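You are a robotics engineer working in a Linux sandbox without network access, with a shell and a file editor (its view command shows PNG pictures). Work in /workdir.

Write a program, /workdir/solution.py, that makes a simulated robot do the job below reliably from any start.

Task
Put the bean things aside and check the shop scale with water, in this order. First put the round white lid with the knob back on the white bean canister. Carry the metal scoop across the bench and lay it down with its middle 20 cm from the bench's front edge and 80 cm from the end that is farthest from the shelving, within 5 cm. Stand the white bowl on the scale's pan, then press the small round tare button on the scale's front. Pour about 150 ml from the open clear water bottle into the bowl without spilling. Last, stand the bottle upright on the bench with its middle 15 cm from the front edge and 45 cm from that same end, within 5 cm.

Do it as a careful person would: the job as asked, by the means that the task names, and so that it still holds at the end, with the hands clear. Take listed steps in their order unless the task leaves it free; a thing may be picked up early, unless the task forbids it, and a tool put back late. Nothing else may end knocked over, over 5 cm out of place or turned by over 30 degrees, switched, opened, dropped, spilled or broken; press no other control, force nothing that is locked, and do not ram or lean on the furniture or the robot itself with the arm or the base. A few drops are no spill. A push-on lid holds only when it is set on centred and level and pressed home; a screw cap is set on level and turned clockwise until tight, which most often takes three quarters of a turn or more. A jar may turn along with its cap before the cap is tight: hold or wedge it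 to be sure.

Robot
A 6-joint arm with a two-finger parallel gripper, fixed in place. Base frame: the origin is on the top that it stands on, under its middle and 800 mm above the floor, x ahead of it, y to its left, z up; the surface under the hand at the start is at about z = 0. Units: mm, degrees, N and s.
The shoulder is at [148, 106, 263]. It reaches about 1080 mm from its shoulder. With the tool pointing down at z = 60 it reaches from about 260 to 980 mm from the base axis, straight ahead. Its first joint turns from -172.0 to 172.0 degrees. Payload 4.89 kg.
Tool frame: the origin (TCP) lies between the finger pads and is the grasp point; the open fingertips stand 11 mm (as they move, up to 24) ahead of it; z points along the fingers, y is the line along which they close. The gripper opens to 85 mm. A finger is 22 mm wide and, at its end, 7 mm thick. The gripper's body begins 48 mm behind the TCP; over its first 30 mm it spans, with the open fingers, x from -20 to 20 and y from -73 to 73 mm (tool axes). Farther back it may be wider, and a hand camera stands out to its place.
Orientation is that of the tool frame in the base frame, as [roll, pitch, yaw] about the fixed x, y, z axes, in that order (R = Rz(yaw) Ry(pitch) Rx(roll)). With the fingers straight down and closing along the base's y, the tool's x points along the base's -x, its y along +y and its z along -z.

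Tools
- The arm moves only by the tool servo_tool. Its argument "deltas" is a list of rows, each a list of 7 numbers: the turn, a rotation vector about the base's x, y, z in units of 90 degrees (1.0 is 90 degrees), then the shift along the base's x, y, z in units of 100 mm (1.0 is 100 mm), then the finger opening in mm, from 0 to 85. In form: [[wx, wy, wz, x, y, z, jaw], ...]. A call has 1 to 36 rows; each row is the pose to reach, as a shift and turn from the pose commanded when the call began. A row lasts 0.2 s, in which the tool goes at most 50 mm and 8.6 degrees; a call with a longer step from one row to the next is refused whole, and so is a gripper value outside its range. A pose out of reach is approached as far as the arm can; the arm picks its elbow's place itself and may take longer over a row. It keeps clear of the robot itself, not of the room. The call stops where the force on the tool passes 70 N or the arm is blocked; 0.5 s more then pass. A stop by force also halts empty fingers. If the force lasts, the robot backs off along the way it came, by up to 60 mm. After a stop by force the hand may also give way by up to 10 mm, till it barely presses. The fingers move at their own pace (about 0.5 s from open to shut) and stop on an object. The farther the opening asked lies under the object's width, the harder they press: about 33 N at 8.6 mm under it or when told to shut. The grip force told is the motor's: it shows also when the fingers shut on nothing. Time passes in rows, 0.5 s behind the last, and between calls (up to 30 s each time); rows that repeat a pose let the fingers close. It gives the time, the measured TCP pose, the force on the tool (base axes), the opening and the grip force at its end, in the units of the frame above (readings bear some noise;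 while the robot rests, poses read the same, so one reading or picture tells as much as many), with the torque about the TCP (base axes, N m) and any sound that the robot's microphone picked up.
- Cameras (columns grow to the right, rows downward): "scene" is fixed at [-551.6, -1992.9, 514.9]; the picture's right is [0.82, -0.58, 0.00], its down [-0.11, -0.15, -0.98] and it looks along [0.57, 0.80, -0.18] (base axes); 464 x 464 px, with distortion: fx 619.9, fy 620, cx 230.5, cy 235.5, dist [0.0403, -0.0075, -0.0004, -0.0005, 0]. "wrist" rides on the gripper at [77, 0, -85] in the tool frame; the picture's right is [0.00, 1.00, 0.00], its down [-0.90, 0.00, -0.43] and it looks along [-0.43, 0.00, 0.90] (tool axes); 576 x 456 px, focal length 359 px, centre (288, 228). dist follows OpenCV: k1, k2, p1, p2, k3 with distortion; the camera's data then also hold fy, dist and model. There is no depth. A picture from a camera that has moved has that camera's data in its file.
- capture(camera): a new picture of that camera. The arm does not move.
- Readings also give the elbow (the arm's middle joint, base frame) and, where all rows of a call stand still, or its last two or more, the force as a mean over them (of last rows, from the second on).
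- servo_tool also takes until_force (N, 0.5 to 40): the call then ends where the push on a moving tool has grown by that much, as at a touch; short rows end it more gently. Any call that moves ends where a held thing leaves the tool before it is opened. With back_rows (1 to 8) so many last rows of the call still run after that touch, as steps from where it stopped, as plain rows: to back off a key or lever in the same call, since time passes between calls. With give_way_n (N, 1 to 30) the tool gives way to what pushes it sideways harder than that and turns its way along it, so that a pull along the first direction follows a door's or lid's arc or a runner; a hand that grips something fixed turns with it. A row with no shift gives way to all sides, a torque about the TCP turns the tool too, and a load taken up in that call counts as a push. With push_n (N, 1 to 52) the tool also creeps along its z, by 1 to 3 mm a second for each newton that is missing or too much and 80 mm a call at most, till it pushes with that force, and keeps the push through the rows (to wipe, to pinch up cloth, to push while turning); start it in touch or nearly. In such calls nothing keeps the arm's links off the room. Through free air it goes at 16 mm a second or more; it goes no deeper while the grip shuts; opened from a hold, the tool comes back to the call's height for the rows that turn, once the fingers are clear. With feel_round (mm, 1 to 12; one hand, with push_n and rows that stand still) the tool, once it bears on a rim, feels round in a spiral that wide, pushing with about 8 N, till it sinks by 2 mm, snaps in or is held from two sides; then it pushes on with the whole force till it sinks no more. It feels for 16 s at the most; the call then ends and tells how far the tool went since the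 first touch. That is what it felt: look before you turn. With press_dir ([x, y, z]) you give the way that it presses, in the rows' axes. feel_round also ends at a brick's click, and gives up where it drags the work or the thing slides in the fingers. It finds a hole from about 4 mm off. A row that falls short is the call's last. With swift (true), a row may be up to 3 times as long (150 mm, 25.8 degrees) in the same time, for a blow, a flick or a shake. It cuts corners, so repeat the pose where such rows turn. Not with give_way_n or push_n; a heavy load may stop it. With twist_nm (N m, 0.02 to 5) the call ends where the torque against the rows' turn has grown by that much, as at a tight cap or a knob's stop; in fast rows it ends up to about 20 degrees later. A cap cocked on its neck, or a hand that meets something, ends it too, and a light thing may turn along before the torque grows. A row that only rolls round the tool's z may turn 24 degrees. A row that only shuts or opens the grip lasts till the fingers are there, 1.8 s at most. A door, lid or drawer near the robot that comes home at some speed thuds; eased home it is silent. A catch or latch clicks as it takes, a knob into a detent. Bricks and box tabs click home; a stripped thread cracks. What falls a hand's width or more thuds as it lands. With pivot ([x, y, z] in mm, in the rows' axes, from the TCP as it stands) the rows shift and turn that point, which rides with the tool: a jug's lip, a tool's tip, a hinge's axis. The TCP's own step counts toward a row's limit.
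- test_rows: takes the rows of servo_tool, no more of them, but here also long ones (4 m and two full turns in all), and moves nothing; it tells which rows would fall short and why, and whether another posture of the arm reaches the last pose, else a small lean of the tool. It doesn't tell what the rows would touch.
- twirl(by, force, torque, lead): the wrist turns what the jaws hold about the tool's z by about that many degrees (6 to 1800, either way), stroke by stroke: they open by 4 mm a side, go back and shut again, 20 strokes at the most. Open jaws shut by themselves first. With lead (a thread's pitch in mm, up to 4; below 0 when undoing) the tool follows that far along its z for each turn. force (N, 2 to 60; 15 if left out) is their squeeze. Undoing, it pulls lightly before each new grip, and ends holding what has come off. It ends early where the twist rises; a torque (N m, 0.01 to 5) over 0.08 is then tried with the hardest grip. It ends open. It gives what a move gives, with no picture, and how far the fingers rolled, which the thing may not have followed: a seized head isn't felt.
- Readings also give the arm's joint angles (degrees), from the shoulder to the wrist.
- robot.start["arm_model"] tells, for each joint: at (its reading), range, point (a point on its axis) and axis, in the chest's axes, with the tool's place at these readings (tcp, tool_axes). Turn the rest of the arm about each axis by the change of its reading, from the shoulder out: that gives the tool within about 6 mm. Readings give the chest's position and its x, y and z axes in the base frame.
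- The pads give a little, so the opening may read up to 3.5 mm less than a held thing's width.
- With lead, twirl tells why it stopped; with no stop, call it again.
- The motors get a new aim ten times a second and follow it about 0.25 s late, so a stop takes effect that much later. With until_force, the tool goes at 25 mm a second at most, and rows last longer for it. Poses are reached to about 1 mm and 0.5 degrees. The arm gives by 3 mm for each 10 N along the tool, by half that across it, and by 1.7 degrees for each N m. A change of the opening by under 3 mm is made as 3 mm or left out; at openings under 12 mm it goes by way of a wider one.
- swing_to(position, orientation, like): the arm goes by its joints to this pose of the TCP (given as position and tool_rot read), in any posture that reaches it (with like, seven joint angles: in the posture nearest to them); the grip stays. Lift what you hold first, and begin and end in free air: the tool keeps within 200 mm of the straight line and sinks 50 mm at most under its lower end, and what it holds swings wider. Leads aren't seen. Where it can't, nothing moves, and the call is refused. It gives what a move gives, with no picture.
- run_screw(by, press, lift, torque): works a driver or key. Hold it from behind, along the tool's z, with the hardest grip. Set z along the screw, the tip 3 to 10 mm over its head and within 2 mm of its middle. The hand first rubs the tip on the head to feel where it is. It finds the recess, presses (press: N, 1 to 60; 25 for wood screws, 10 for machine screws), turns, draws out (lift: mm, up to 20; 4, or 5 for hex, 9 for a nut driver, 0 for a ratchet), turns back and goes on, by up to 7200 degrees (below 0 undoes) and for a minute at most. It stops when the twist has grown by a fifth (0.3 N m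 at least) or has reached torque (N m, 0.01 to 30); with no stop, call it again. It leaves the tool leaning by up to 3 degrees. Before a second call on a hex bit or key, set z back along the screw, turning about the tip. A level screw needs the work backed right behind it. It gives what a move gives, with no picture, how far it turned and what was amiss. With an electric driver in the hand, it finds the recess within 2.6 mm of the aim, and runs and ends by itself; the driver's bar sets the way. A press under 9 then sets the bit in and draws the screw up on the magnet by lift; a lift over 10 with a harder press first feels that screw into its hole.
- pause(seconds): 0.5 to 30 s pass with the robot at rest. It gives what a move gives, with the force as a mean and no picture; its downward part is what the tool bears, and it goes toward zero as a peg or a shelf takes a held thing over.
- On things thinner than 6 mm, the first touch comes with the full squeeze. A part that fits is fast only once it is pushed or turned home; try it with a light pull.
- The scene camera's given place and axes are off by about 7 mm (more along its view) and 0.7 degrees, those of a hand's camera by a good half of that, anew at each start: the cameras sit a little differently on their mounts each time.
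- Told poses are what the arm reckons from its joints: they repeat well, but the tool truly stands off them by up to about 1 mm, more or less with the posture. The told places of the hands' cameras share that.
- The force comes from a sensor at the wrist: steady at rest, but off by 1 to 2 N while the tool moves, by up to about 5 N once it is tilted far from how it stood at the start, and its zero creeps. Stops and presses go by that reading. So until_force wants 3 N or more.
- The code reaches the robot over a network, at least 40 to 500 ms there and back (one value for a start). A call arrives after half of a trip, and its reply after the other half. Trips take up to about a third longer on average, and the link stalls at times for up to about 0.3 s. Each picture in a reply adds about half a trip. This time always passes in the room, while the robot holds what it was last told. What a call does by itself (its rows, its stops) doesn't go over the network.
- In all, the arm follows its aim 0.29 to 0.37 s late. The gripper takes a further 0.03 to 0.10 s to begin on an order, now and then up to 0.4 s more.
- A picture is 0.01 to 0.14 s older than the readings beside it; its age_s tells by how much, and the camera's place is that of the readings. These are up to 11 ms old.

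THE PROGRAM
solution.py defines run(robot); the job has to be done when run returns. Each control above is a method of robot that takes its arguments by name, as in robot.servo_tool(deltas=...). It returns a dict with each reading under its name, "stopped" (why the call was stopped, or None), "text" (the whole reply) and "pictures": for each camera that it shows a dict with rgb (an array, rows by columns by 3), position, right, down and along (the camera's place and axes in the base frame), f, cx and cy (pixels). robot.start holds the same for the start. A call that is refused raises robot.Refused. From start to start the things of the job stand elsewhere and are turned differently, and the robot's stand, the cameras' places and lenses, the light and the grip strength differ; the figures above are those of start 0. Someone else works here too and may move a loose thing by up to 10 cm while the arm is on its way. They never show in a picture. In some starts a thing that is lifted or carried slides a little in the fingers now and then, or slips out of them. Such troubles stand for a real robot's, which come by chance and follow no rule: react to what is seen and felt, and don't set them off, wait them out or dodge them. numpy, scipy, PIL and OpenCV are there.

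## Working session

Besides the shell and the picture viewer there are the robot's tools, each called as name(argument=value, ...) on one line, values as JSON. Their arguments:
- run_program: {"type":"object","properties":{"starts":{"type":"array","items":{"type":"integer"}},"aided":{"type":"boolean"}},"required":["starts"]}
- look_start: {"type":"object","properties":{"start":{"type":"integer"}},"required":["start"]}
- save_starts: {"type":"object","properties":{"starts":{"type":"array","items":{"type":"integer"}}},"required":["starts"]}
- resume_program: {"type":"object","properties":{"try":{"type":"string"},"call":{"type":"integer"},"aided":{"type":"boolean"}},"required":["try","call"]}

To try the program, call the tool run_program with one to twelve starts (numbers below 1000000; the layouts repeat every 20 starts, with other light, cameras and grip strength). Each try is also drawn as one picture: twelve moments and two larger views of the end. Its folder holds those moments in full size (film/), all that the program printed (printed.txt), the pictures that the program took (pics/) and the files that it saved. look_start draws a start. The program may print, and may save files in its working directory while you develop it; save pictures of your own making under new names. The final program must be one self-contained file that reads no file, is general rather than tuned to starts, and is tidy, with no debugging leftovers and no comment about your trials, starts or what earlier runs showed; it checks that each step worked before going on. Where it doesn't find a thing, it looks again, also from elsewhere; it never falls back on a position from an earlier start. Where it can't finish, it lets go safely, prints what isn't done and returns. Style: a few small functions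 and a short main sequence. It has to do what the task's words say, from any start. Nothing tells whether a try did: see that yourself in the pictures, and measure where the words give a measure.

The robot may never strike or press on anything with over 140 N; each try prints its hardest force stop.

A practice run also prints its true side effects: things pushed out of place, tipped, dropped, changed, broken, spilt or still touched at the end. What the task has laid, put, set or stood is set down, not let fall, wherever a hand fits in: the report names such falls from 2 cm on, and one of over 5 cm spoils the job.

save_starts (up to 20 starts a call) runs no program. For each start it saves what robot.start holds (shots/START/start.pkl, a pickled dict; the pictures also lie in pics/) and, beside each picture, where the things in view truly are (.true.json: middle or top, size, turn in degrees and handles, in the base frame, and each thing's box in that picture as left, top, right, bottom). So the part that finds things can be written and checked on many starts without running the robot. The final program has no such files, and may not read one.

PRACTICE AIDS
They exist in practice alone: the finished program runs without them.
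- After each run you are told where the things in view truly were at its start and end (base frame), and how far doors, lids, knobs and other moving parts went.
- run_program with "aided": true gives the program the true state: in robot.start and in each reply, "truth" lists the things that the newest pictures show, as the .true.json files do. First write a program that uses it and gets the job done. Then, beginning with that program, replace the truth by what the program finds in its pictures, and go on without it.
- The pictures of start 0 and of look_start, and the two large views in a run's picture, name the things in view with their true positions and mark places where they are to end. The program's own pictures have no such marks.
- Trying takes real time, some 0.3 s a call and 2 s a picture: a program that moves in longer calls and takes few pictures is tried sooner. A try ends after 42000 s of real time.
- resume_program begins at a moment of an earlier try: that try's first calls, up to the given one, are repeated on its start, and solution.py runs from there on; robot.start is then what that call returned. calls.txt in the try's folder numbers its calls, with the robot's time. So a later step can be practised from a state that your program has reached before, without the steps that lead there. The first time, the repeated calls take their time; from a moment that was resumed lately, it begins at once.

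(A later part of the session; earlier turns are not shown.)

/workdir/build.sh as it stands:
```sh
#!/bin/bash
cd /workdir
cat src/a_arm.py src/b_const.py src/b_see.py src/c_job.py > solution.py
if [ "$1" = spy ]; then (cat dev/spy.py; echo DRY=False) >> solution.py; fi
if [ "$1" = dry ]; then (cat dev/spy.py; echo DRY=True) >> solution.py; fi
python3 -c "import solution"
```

```bash
cd /workdir && ./build.sh final && wc solution.py && awk 'length>120' solution.py | wc -l && python -m pyflakes solution.py
```

```text
 1010  6294 47143 solution.py
0
dev/kin.py: closed-form ik (verified). dev/lib1.py aided Arm helper. Lid: grip TCP z51 (opening 21.1, weight ~1.2N), seats with TCP z~157, reply key heard='snap' at ~10 N; seated lid spans z106..150. Scoop grip 45 from middle, TCP z32, opening 18.2, weight 1.6N.
Robot body (base frame): plate x+-150,y+-230,top z100; pole at (-90,-165) r30 (wrist-1 stopped at 106 from it).
Bowl near rim is too close to canister (hit it, 79 N): choose grip side by clearance. Button: heard='click' at ~3 N, closed tips 24 ahead of TCP, touch came ~3 mm deeper than calc. Bottle soft: jaw 55 -> opening 58.7, grip 11.5 N, weight ~5N; grasp th=27,gz=98, 6 short of axis works.
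Pour test (dev/e4.py+e5.py, runs/008,011): E=H+95, delta=70, th27, gz98, jaw 50 (opening 56.8, 20 N) worked without side effects. Force z varies +-0.4 N with posture (not smooth) => compare only at same pose. capture reply has no time_s. Bowl 4.3 N, rim grip opening ~5.
Display: 5 g steps, text centred, bold sans. start0 pour (hold ~6 s per step): 76:0 78:20 80:35 82:65 84:115 86:155 88:195. Force weighing is useless (+-0.5 N). => pour by display (scene cam; fallback wrist cam with bottle upright at TCP z415).
Design: rough frame from scene wood centroid -> wrist survey (2 vantage points) -> bench edges; calibrate wrist cam from fingertip corners; disc/ring templates on planes in wood-relative chroma; sphere clearance planner; guarded descents; verify+retry each step.
shots/0..59 saved (dev/viz.py: layout(s), start(s), grid, proj, load). Scene cams vary: wide-angle in 27,47 (display unreadable in 27), strong cast in 34, hidden by hand sometimes. Display text centre about (610,350,383). => scene reading when confident, else wrist.
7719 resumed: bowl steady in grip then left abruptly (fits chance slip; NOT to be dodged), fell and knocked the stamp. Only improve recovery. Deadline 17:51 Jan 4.
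Added look_out (tested rise), outside_of (stale solids), lid lean -24 as last resort. dev/stress.py = mock with displaced things.
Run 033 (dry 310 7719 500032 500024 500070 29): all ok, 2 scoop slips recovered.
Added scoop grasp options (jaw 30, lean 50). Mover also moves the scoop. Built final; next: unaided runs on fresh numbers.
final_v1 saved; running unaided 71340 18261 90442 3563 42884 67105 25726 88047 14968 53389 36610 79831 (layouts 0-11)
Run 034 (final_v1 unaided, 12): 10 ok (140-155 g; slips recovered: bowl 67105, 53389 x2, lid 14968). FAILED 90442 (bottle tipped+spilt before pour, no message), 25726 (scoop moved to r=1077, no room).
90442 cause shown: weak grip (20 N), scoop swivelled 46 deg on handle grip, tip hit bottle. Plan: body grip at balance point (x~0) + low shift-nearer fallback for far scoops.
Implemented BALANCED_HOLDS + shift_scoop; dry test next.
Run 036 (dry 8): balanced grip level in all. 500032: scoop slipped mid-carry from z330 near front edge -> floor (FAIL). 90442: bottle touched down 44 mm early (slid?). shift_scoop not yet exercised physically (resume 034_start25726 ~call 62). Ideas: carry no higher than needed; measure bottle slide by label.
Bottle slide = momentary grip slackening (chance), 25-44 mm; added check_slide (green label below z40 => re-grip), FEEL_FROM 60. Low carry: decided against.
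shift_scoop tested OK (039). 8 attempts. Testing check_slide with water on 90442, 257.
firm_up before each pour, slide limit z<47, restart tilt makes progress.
python3.13: No module named pyflakes
```

```bash
cd /workdir && sed -n 1,520p solution.py
```

```text
"""Put the bean things aside, then check the shop scale with water.

Places are in the bench's frame: the origin is the front corner at the scale's end (the end
away from the shelving), x runs towards that end, y towards the wall and z up. A pose is
(x, y, z, heading, lean, roll): the tool leans from straight down towards its heading and is
then rolled about itself. Units are mm, degrees and N.
"""
from functools import partial

import cv2
import numpy as np
from scipy.spatial.transform import Rotation

UP = np.array([0., 0., 1.])
HUB = np.array([60., 0., 263.])     # where the arm's first two axes meet, in the base frame
TRAVEL = 330                        # at this height the hand and its load clear the things
ENOUGH_ROOM = 25
OVERLAP = 8                         # by so much the balls that enclose a thing stand out from it
CAMERA = np.array([77., 0., -85.])  # the hand's camera, in the tool frame
BENCH_DEPTH = 800


class Trouble(Exception):
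    """A step did not go as it should."""


class NoRoom(Trouble):
    def __str__(self):
        return 'there is no room for the arm'


# ---------------------------------------------------------------- geometry

def unit(v):
    return v / np.linalg.norm(v, axis=-1, keepdims=True)


def toward(heading):
    return np.array([np.cos(np.radians(heading)), np.sin(np.radians(heading)), 0.])


def bearing(v):
    return np.degrees(np.arctan2(v[..., 1], v[..., 0]))


def wrap(angle):
    return (angle + 180) % 360 - 180


def turn(axis, angle):
    return Rotation.from_rotvec(axis * angle, degrees=True).as_matrix()


def apart(a, b):
    return np.hypot(a[0] - b[0], a[1] - b[1])


def pose_at(place, z, heading, lean=0, roll=0):
    return np.array([place[0], place[1], z, heading, lean, roll], float)


def shifted(pose, by):
    return pose + np.r_[by, 0, 0, 0]


def axes_of(pose):
    """The tool's x, y and z as columns, for one pose or for many."""
    angles = pose[..., 3:] * [1, -1, 1] + [0, 180, 0]
    return Rotation.from_euler('ZYZ', angles, degrees=True).as_matrix()


def pose_of(place, axes):
    lean = np.degrees(np.arccos(np.clip(-axes[2, 2], -1, 1)))
    heading = bearing(axes[:, 2] if lean > 3 else -axes[:, 0])
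    unrolled = axes_of(pose_at(place, 0, heading, lean))
    return np.r_[place, heading, lean, bearing(axes[:, 0] @ unrolled)]


def between(route, parts):
    """The route with each leg cut into so many parts."""
    return np.vstack([np.linspace(a, b, parts + 1)[1:] for a, b in zip(route, route[1:])])


# ---------------------------------------------------------------- the arm's shape and room

def posture(poses, hub):
    """Elbow, first wrist joint, wrist centre and the arm's left for each pose, and its slack."""
    along = axes_of(poses)[:, :, 2]
    wrist = poses[:, :3] - 242 * along - hub
    out = np.hypot(wrist[:, 0], wrist[:, 1])
    swing = bearing(wrist) - np.degrees(np.arcsin(np.minimum(133 / out, 1)))
    left = Rotation.from_euler('z', swing[:, None], degrees=True).apply([0, 1, 0])
    sideways = np.sum(along * left, axis=1)
    joint = wrist - 133 * left - 100 * unit(np.cross(along, left))
    span = np.linalg.norm(joint, axis=1, keepdims=True)
    run = (425 ** 2 - 392 ** 2 + span ** 2) / (2 * span)
    elbow = (run * joint + np.sqrt(np.maximum(425 ** 2 - run ** 2, 0)) * np.cross(joint, left)) / span
    slack = np.min([2 * (812 - span[:, 0]), span[:, 0] - 125, out - 170,
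                    400 * (.95 - sideways), 400 * (sideways + .83),
                    165 - abs(swing - poses[:, 3] + poses[:, 5])], axis=0)
    return elbow + hub, joint + hub, wrist + hub, left, slack


def riding(poses, balls):
    """Centres (by ball and pose) and radii of balls that ride with the tool."""
    balls = np.array(balls, float)
    return poses[:, :3] + np.einsum('pij,bj->bpi', axes_of(poses), balls[:, :3]), balls[:, 3:]


def in_tool(balls, pose):
    return [(*(np.array(ball[:3]) - pose[:3]) @ axes_of(pose), ball[3]) for ball in balls]


def gaps(centres, radii, solids):
    """The least gap at each pose between balls and solids.

    A solid is an upright block with round corners: (place, heading, half sides, radius, top).
    """
    least = np.full(centres.shape[1], np.inf)
    for place, heading, halves, radius, top in solids:
        local = (centres - [place[0], place[1], 0]) @ turn(UP, heading)
        beside = np.linalg.norm(np.maximum(abs(local[..., :2]) - halves, 0), axis=-1) - radius
        gap = np.hypot(np.maximum(beside, 0), np.maximum(local[..., 2] - top, 0)) - radii
        least = np.minimum(least, gap.min(axis=0))
    return least


def room(poses, hub, solids, jaw):
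    """How far the arm is, at each pose, from its limits, from the bench top and from the solids."""
    elbow, joint, wrist, left, slack = posture(poses, hub)
    limbs = [(elbow, elbow + 160 * left, 60, 3), (elbow, joint, 44, 12),
             (joint - 15 * left, joint + 133 * left, 44, 4), (joint + 133 * left, wrist, 44, 3)]
    hand = [(82, 0, -95, 28)] + [(0, 0, z, 42) for z in (-100, -145, -190)]
    for side in (-1, 1):
        hand += [(0, side * (jaw / 2 + out), z, radius) for out, z, radius in
                 ((4, 8, 11), (8, -12, 12), (12, -35, 16))] + [(0, side * 52, -62, 22)]
    centres, radii = riding(poses, hand)
    centres = np.vstack([centres, *(np.linspace(a, b, count) for a, b, _, count in limbs)])
    radii = np.vstack([radii, *(np.full((count, 1), radius) for _, _, radius, count in limbs)])
    return np.min([slack, gaps(centres, radii, solids), *3 * (centres[..., 2] - radii)], axis=0)


# ---------------------------------------------------------------- moving

class Arm:
    """The robot, commanded in the bench's frame (in its own until the bench is found)."""

    def __init__(self, robot):
        self.robot, self.reply = robot, robot.start
        self.jaw = self.open_jaw = 85
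        self.sounds = ''
        self.load, self.taken_at = [], None
        self.doubted = (0, 0)               # the spot that last broke off a grasp
        self.whim = 0                       # chance added to costs, so that a failing choice is not repeated
        self.woods, self.lights = [], []    # what the pictures so far tell about the hand's camera
        self.origin, self.heading, self.frame, self.hub = np.zeros(3), 0, np.eye(3), HUB
        self.pose = pose_of(*self.measured())

    def set_frame(self, origin, heading):
        """Work from now on in a frame that is given in the present one."""
        self.origin, self.heading = self.origin + self.frame @ origin, self.heading + heading
        self.frame = turn(UP, self.heading)
        self.hub = self.from_base(HUB)
        self.pose = np.r_[self.measured()[0], self.pose[3] - heading, self.pose[4:]]

    def from_base(self, place):
        return (np.asarray(place, float) - self.origin) @ self.frame

    def measured(self):
        axes = Rotation.from_euler('xyz', self.reply['tool_rot'], degrees=True).as_matrix()
        return self.from_base(self.reply['position']), self.frame.T @ axes

    def facing(self, place):
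        return bearing(np.subtract(place[:2], self.hub[:2]))

    def fixtures(self):
        """As solids: the robot's plate, column and pole, and the wall with what hangs on it."""
        return [(self.from_base([0, 0, 0]), -self.heading, (150, 230), 0, 100),
                (self.hub, 0, (0, 0), 75, 340), (self.from_base([-90, -165, 0]), 0, (0, 0), 25, 2000),
                ((0, BENCH_DEPTH), 0, (3000, 85), 0, 2000)]

    def rows(self, poses, place, axes):
        turns = Rotation.from_matrix(axes_of(poses) @ axes.T).as_rotvec(degrees=True)
        return [[*(self.frame @ w / 90), *(self.frame @ (p[:3] - place) / 100), self.jaw]
                for w, p in zip(turns, poses)]

    def reaches(self, poses):
        return 'would fall short' not in self.robot.test_rows(deltas=self.rows(poses, *self.measured()))

    def follow(self, poses, **guard):
        """Run through the poses, a row each. True if a guarded move ended at a touch."""
        start = self.measured()
        for first in range(0, len(poses), 36):
            part = np.array(poses[first:first + 36])
            self.reply = self.robot.servo_tool(deltas=self.rows(part, *start), **guard)
            self.sounds += str(self.reply.get('heard') or '')
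            short = any('out of reach' in key for key in self.reply)
            if short or self.reply['stopped']:
                place, axes = self.measured()
                miss = np.linalg.norm(part[:, :3] - place, axis=1) + 99 * abs(axes_of(part) - axes).sum((1, 2))
                self.pose = np.r_[place, part[miss.argmin(), 3:]]
                if short or not guard:
                    raise Trouble(self.reply['stopped'] or 'a pose was out of reach')
                return True
            self.pose, start = part[-1], (part[-1, :3], axes_of(part[-1]))
        return False

    def move(self, *route, pace=1., **guard):
        """Go through the poses in straight legs, easing in and out of each."""
        poses = []
        for a, b in zip((self.pose, *route), route):
            way = b - a
            spin = abs(way[3] - way[5]) + abs(way[4]) + abs(way[5]) * np.radians(max(abs(a[4]), abs(b[4])))
            count = int(np.ceil(1.5 * max(np.linalg.norm(way[:3]) / 45, spin / 7.5) / pace - .01))
            poses += [a + way * t * t * (3 - 2 * t) for t in np.linspace(0, 1, count + 1)[1:]]
        return self.follow(poses, **guard) if poses else False

    def grip(self, jaw):
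        self.jaw = jaw
        self.follow([self.pose] * 2)
        return self.reply['opening']

    def over(self, pose):
        """The pose at travelling height, moved in or out as far as the arm calls for."""
        if pose[2] >= TRAVEL:
            return pose
        top = pose_at(pose, TRAVEL, *pose[3:])
        outs = np.arange(-200, 101, 20)
        options = np.array([shifted(top, out * toward(self.facing(pose))) for out in outs])
        free = np.minimum(room(options, self.hub, self.fixtures(), 85), ENOUGH_ROOM)
        return options[np.argmax(free - abs(outs) / 10)]

    def ways(self, top, goal):
        """Straight across, or by the bench's middle with the tool steeper while it turns there."""
        middle = (self.hub[0] + 560, 330)
        yield 0, [top, goal]
        yield 10, [top, *(pose_at(middle, 400, pose[3], min(pose[4], 40), pose[5]) for pose in (top, goal)), goal]

    def go(self, options, solids, to_lift=()):
        """Of the options (cost, opening, route) take the cheapest that has room and is in reach.

        Travels to the route's first pose (up, across and down) and returns the route.
        The balls to_lift cover a thing that will come back along the route in the hand.
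        """
        ranked, top, solids = [], self.over(self.pose), solids + self.fixtures()
        for cost, jaw, route in options:
            cost, load = cost + self.whim * np.random.random(), self.load or in_tool(to_lift, route[-1])
            for extra, way in self.ways(top, self.over(route[0])):
                poses, across = between([self.pose, *way, *route], 5), 5 * len(way)
                free = room(poses, self.hub, solids, jaw)
                gap = min(free[across:].min(), free[5:across].min() + max(0, ENOUGH_ROOM - free[4]), ENOUGH_ROOM)
                beside = gaps(*riding(poses[5 if self.load else across:], load), solids).min() if load else 99
                if gap > 0 and beside > -OVERLAP:
                    ranked.append((cost + extra - gap + 2 * max(0, 12 - beside), len(ranked), jaw, way, route, poses))
        for _, _, jaw, way, route, poses in sorted(ranked)[:40]:
            if self.reaches(poses[np.linspace(0, len(poses) - 1, min(len(poses), 36)).astype(int)]):
                if not self.load:
                    self.jaw = self.open_jaw = jaw
                self.move(*way, route[0], pace=.7 if self.load else 1)
                return route
        raise NoRoom


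# ---------------------------------------------------------------- the things

SCOOP_GOAL = np.array([-800., 200., 0.])
BOTTLE_GOAL = np.array([-450., 150., 0.])
NUDGES = np.array([(0, 0), (1, 0), (-1, 0), (0, 1), (0, -1)])
WANTED, CLOSE_ENOUGH = 150, 12      # grams of water
FLOW = 21                           # grams that one more degree of tilt lets out of the bottle, roughly
FIRST_TILT, FIRST_YIELD = 82, 70    # a tilt that lets out about half of what is wanted, or less

# A thing's spot is (x, y, height of its foot, heading); the scale's lies under its tare button.
BUTTON, PAN, DISPLAY = np.array([[0., 0., 66.], [-71., 156., 105.], [-61., 286., 383.]])
PANEL = np.array([0., -.51, .86])
KNOB_HEIGHT, LID_SEAT, BOTTLE_LEAN = 39, 106, 63

# Blocks that enclose a thing: offset, half sides, corner radius, height.
OUTLINES = {
    'canister': [((0, 0), (0, 0), 64, 120)],
    'lid': [((0, 0), (0, 0), 66, 24), ((0, 0), (0, 0), 11, 44)],
    'scoop': [((0, 0), (75, 0), 38, 41)],
    'bowl': [((0, 0), (0, 0), 75, 68)],
    'bottle': [((0, 0), (0, 0), 32, 165), ((0, 0), (0, 0), 16, 213)],
    'stamp': [((0, 0), (0, 0), 22, 78)],
    'scale': [((-61, 305), (75, 25), 0, 430), ((-61, 170), (160, 125), 0, 105), ((-61, 10), (160, 40), 0, 66)],
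}
# Balls that enclose a carried thing: x, y, z, radius.
BULKS = {
    'lid': [(*48 * toward(angle)[:2], 12, 19) for angle in range(0, 360, 30)],
    'scoop': [(x, 0, 20, 38) for x in (-72, -42, -12)] + [(x, 0, 25, 13) for x in (50, 75, 100)],
    'bowl': [(*55 * toward(angle)[:2], 52, 21) for angle in range(0, 360, 30)] + [(0, 0, 35, 42)],
    'bottle': [(0, 0, z, 35) for z in (5, 40, 80, 120)] + [(0, 0, 160, 26), (0, 0, 200, 16)],
}
# The opening to ask for, and the least and most at which the thing is held.
GRIPS = {'lid': (0, 10, 26), 'scoop': (0, 9, 79), 'bowl': (0, 2, 14), 'bottle': (56, 52, 66)}
LIGHT_GRIP = 10                     # enough to hold the thin bottle, and well short of crushing it
FEEL_FROM = 60                      # a load is lowered by feel from this height, as it may have slid down
# Holds on the scoop: distance from its middle towards the handle, opening, cost. Only a balanced one keeps it level.
BALANCED_HOLDS = [(0, 85, 0), (-15, 85, 6)]
END_HOLDS = [(45, 45, 0), (-40, 85, 0), (-70, 85, 10), (85, 45, 10), (40, 30, 20)]
# Survey poses: distance from the arm's hub along the bench, y, z, heading, lean.
VANTAGES = [(340, 320, 560, 0, -18), (660, 280, 480, 0, -8), (520, 480, 500, 20, -10),
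            (520, 150, 500, -20, -10), (330, 400, 500, 60, -10), (330, 250, 500, -60, -10)]

# ---------------------------------------------------------------- seeing

# In pixels, for the left finger when open: the outline of its tip, and all that it may hide.
FINGERTIP = np.array([(115, 324), (130, 298), (153, 298), (161, 338), (135, 403), (87, 403)])
FINGER = np.array([(-150, 440), (35, 360), (117, 288), (162, 288), (171, 340), (150, 398), (170, 490), (-150, 490)])
FINGERTIP_DEPTH = 115


def ramp(value, none, full):
    return np.clip((value - none) / (full - none), 0, 1)


def wood_colour(rgb):
    pixels = np.float32(rgb).reshape(-1, 3)
    tan = pixels[:, 1] * (pixels[:, 1] - pixels[:, 2])
    return np.median(pixels[tan > np.percentile(tan, 80)], axis=0)


def camera_seat(lights, focal, centre):
    """How far the camera sits off its told place, by where the open fingertips show in many pictures."""
    light = np.minimum(np.log(np.mean(lights, axis=0)), -.6)
    shape = cv2.fillPoly(np.zeros(light.shape, np.float32), [FINGERTIP], 1)
    outline = (cv2.GaussianBlur(shape, (0, 0), 2) - cv2.GaussianBlur(shape, (0, 0), 1))[288:393, 119:172]
    (left_u, left_v), (right_u, right_v) = (
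        np.subtract(cv2.minMaxLoc(cv2.matchTemplate(side[258:423, 89:202], outline, cv2.TM_CCORR))[3], (middle, 30))
        for side, middle in ((light, 27), (cv2.flip(light, 1), 33)))
    nearer = (left_u + right_u) / (150 - centre[0])
    shift = [right_u - left_u, nearer * (298 - centre[1]) - left_v - right_v, nearer * focal]
    return np.array(shift) / 2 * FINGERTIP_DEPTH / focal


class View:
    """A new picture from the hand's camera.

    Its colours are warmth, pinkness and lightness, as logarithms relative to the bench's wood.
    """

    def __init__(self, arm):
        picture = arm.robot.capture(camera='wrist')['pictures']['wrist']
        self.rgb, self.focal, self.centre = np.float32(picture['rgb']), picture['f'], (picture['cx'], picture['cy'])
        if len(arm.woods) < 3:
            arm.woods.append(wood_colour(self.rgb))
        logs = np.log((cv2.GaussianBlur(self.rgb, (0, 0), .8) + 6) / (np.median(arm.woods, axis=0) + 6))
        self.colours = np.float32(logs @ np.array([(1, 0, -1), (1, -2, 1), (1 / 3, 1 / 3, 1 / 3)]).T)
        shut = 85 - arm.reply['opening']
        if shut < 1:
            arm.lights.append(np.exp(self.colours[..., 2]))
        seat = camera_seat(arm.lights, self.focal, self.centre) if arm.lights else np.zeros(3)
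        self.axes = arm.frame.T @ np.array([picture['right'], picture['down'], picture['along']]).T
        self.eye = arm.from_base(picture['position']) + self.axes @ seat
        for side in (1, -1):
            finger = (FINGER + [1.6 * shut, -.3 * shut] - self.centre) * [side, 1] * FINGERTIP_DEPTH
            self.hide((finger - seat[:2] * self.focal) / (FINGERTIP_DEPTH - seat[2]) + self.centre)

    def hide(self, polygon):
        cv2.fillPoly(self.colours, [np.int32(polygon)], (np.nan,) * 3)

    def pixels(self, points):
        seen = np.float32(points - self.eye) @ np.float32(self.axes)
        return np.float32(seen[..., :2] * (self.focal / np.maximum(seen[..., 2:], 1)) + self.centre)

    def sample(self, points):
        """The three colours at a table of points; nan where they are hidden."""
        parts = [cv2.remap(self.colours, self.pixels(points[first:first + 20000]), None, cv2.INTER_LINEAR,
                           borderValue=(np.nan,) * 3) for first in range(0, len(points), 20000)]
        return np.moveaxis(np.vstack(parts), -1, 0)


# Tests of a patch take its colours and give 0 to 1.

def pale(warm, pink, light):
    return ramp(warm, -.08, -.2) * ramp(light, -1.3, -.9)


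def tan(warm, pink, light):
    return ramp(warm, .05, .2) * ramp(abs(pink), .3, .15) * ramp(light, -1.4, -1)


def untanned(*colours):
    return 1 - tan(*colours)


def beany(warm, pink, light):
    return ramp(light, -.9, -1.3) * ramp(pink, .1, .3)


def wooden(warm, pink, light):
    return (ramp(pink + warm / 4, -.07, -.03) * ramp(warm + np.maximum(light, 0), -.18, -.1)
            * ramp(warm, .2, .13) * ramp(light, -.65, -.4))


def olive(warm, pink, light):
    return ramp(pink + warm / 4, -.05, -.08) * ramp(abs(warm), .25, .15) * ramp(light, -.1, -.25)


# Tests of an edge take a function that gives the colours so many steps outside the edge.

def whiter(across):
    warm, _, light = across(-1) - across(1)
    return np.tanh(4 * np.maximum(light, 0) - 7 * warm + 1.5 * np.minimum(light, 0) * (warm > -.05))


def darker(across):
    return np.tanh(2 * (across(1) - across(-1))[2])


def warmer(across):
    return np.tanh(7 * (across(-1) - across(1))[0])


def paler(across):
    return -warmer(across)


def yellow_line(across):
    warm, pink, _ = across(0)[:, None] - np.stack([across(-3.5), across(3.5)], axis=1)
    return np.tanh(4 * np.clip(warm, -1, 3 * np.maximum(-pink, 0))).min(axis=0)


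def ring(radius, z, count=12, x=0, y=0):
    """Points round a level circle, with their outward normals."""
    normals = np.array([toward(angle) for angle in np.arange(count) * 360 / count])
    return np.hstack([normals * radius + (x, y, z), normals])


def disc(z, *radii):
    return np.vstack([ring(radius, z, radius // 2 + 2) for radius in radii])


def mirrored(*corners):
    """Points along an outline that is given for y > 0 and runs along x, with their outward normals."""
    points = between(np.array(corners, float), 3)
    half = np.hstack([points, unit(np.cross(UP, np.gradient(points, axis=0)))])
    return np.vstack([half, half * (1, -1, 1, 1, -1, 1)])


SCOOP_BODY = np.vstack([
    mirrored((-110, 0, 2), (-102, 25, 12), (-85, 36, 25), (-60, 38, 32), (-30, 38, 33), (0, 36.5, 33), (16, 35, 33)),
    mirrored((21, 34, 33), (21, 23, 33), (21, 12, 33))])
SCOOP_HANDLE = mirrored((30, 6.5, 24), (55, 7, 24), (75, 8.5, 24), (98, 9.5, 24), (108, 1, 26))
BUTTON_RIM = ring(9.5, 0, 16) @ np.kron(np.eye(2), turn(toward(0), -30)) + np.r_[BUTTON, 0, 0, 0]

# How a thing looks: the step of the search, the heights it may stand at, the least score that counts,
# its patches and its edges. A patch or an edge is (test, points, the least mean that will do).
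LOOKS = {
    'canister': (6, (0,), .3, [(beany, disc(120, 25, 50), .5)], [(darker, ring(61, 120, 64), .5)]),
    'lid': (4, (0, LID_SEAT), .4, [(pale, ring(52, 20), .7), (tan, ring(4, 42, 5), .4)],
            [(whiter, ring(65.5, 15, 48), .35), (warmer, ring(10.5, 41, 24), .4)]),
    'bowl': (5, (0, PAN[2]), .63, [(pale, ring(60, 68), .6), (untanned, disc(68, 4, 13, 22, 31, 40, 49), .98)],
             [(whiter, ring(75, 68, 64), .45)]),
    'scoop': (6, (0,), .25, [(pale, np.vstack([ring(18, 20, 4, x) for x in (-70, -10)]), .6),
                             (pale, np.vstack([ring(0, 24, 1, x) for x in (45, 60, 75, 90)]), .4)],
              [(paler, SCOOP_BODY, .4), (paler, SCOOP_HANDLE, .3)]),
    'bottle': (2, (0,), .06, [], [(yellow_line, ring(14.8, 199.5, count), .1) for count in (8, 32)]),
    'stamp': (3, (0,), .4, [(tan, disc(40, 6, 14, 22), .55), (wooden, ring(45, 10), .4)], []),
    'scale': (3, (0,), .15, [(pale, ring(18, 66, 6), .7), (wooden, ring(20, 0, 6, -20, -85), .5),
                            (pale, np.vstack([ring(30, 60, 6, x, 10) for x in (-170, -110, -50, 30)]), .9)],
              [(darker, BUTTON_RIM[half], .25) for half in (slice(8), slice(8, 16))]),
}


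def rate(view, name, spots, reach, strict):
    """How well a thing fits at spots of one heading, from 0 to 1. Edges are felt within the reach.

    If strict, each patch and edge has to show and to pass; else it is mainly the edges in view that count.
    """
    *_, patches, edges = LOOKS[name]
    scores, axes = np.ones(len(spots)), turn(UP, spots[0, 3]).T
    for number, (test, points, least) in enumerate(patches + edges):
        if not scores.any():
            break
        places, step = spots[scores > 0, None, :3] + points[:, :3] @ axes, reach * points[:, 3:] @ axes
        is_patch = number < len(patches)
        values = test(*view.sample(places)) if is_patch else test(lambda by: view.sample(places + by * step))
        shown = np.isfinite(values).mean(axis=1)
        mean = np.nansum(values, axis=1) / len(points) / np.maximum(shown, .3)
        lenient = np.where(shown < .3, .6, .9 + .1 * mean if is_patch else np.maximum(mean, .02))
        scores[scores > 0] *= mean * (mean > least) * (.8 + .2 * shown) if strict else lenient
    return scores


def best_fit(view, name, spot, spans, reach, strict):
    """The best of the spots that lie so far in x, y, z and heading from a given one, and its score."""
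    grid = spot + np.stack(np.meshgrid(*spans, indexing='ij'), axis=-1).swapaxes(0, 3)
    scores = np.array([rate(view, name, spots.reshape(-1, 4), reach, strict) for spots in grid])
    return grid.reshape(-1, 4)[scores.argmax()], scores.max()


def refine(view, name, spot, rises=(0,)):
    """The spot within a centimetre of a given one where a thing fits best, and its score."""
    for fine, reach in ((np.arange(-4, 5) * 2, 2.2), (np.arange(-4, 5) / 2, 1.5)):
        spans = fine, fine, np.multiply(rises, fine[-1] / 8), fine if name == 'scoop' else [0]
        spot, score = best_fit(view, name, spot, spans, reach, False)
    return spot, score


def find(view, name, near=None):
    """The spot where a thing shows, anywhere on the bench or near a spot, and a score: 0 if it does not."""
    step, feet, least, _, _ = LOOKS[name]
    if near is None:
        near, spans = np.zeros(4), (np.arange(-1300, 0, step), np.arange(0, BENCH_DEPTH, step), feet)
    else:
        least, spans = .8 * least, (np.arange(-120, 121, step), np.arange(-120, 121, step), [0])
    headings = np.arange(0, 360, 10) if name == 'scoop' else [0]
    spot, score = best_fit(view, name, near, (*spans, headings), .6 * step + .6, True)
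    return (refine(view, name, spot)[0], score) if score > least else (None, 0)


def fit_bench(view):
    """The bench's far front corner and its heading, from where its wood and the floor before it show."""
    points = (view.eye + np.random.default_rng(0).uniform(-900, 900, (600, 600, 3))) * (1, 1, 0)
    points = points[np.isfinite(view.sample(points)[0])][:, None]
    wood, floor = wooden(*view.sample(points)), olive(*view.sample(points))
    if not (wood.sum() > 6000 and floor.sum() > 2000):
        return None
```

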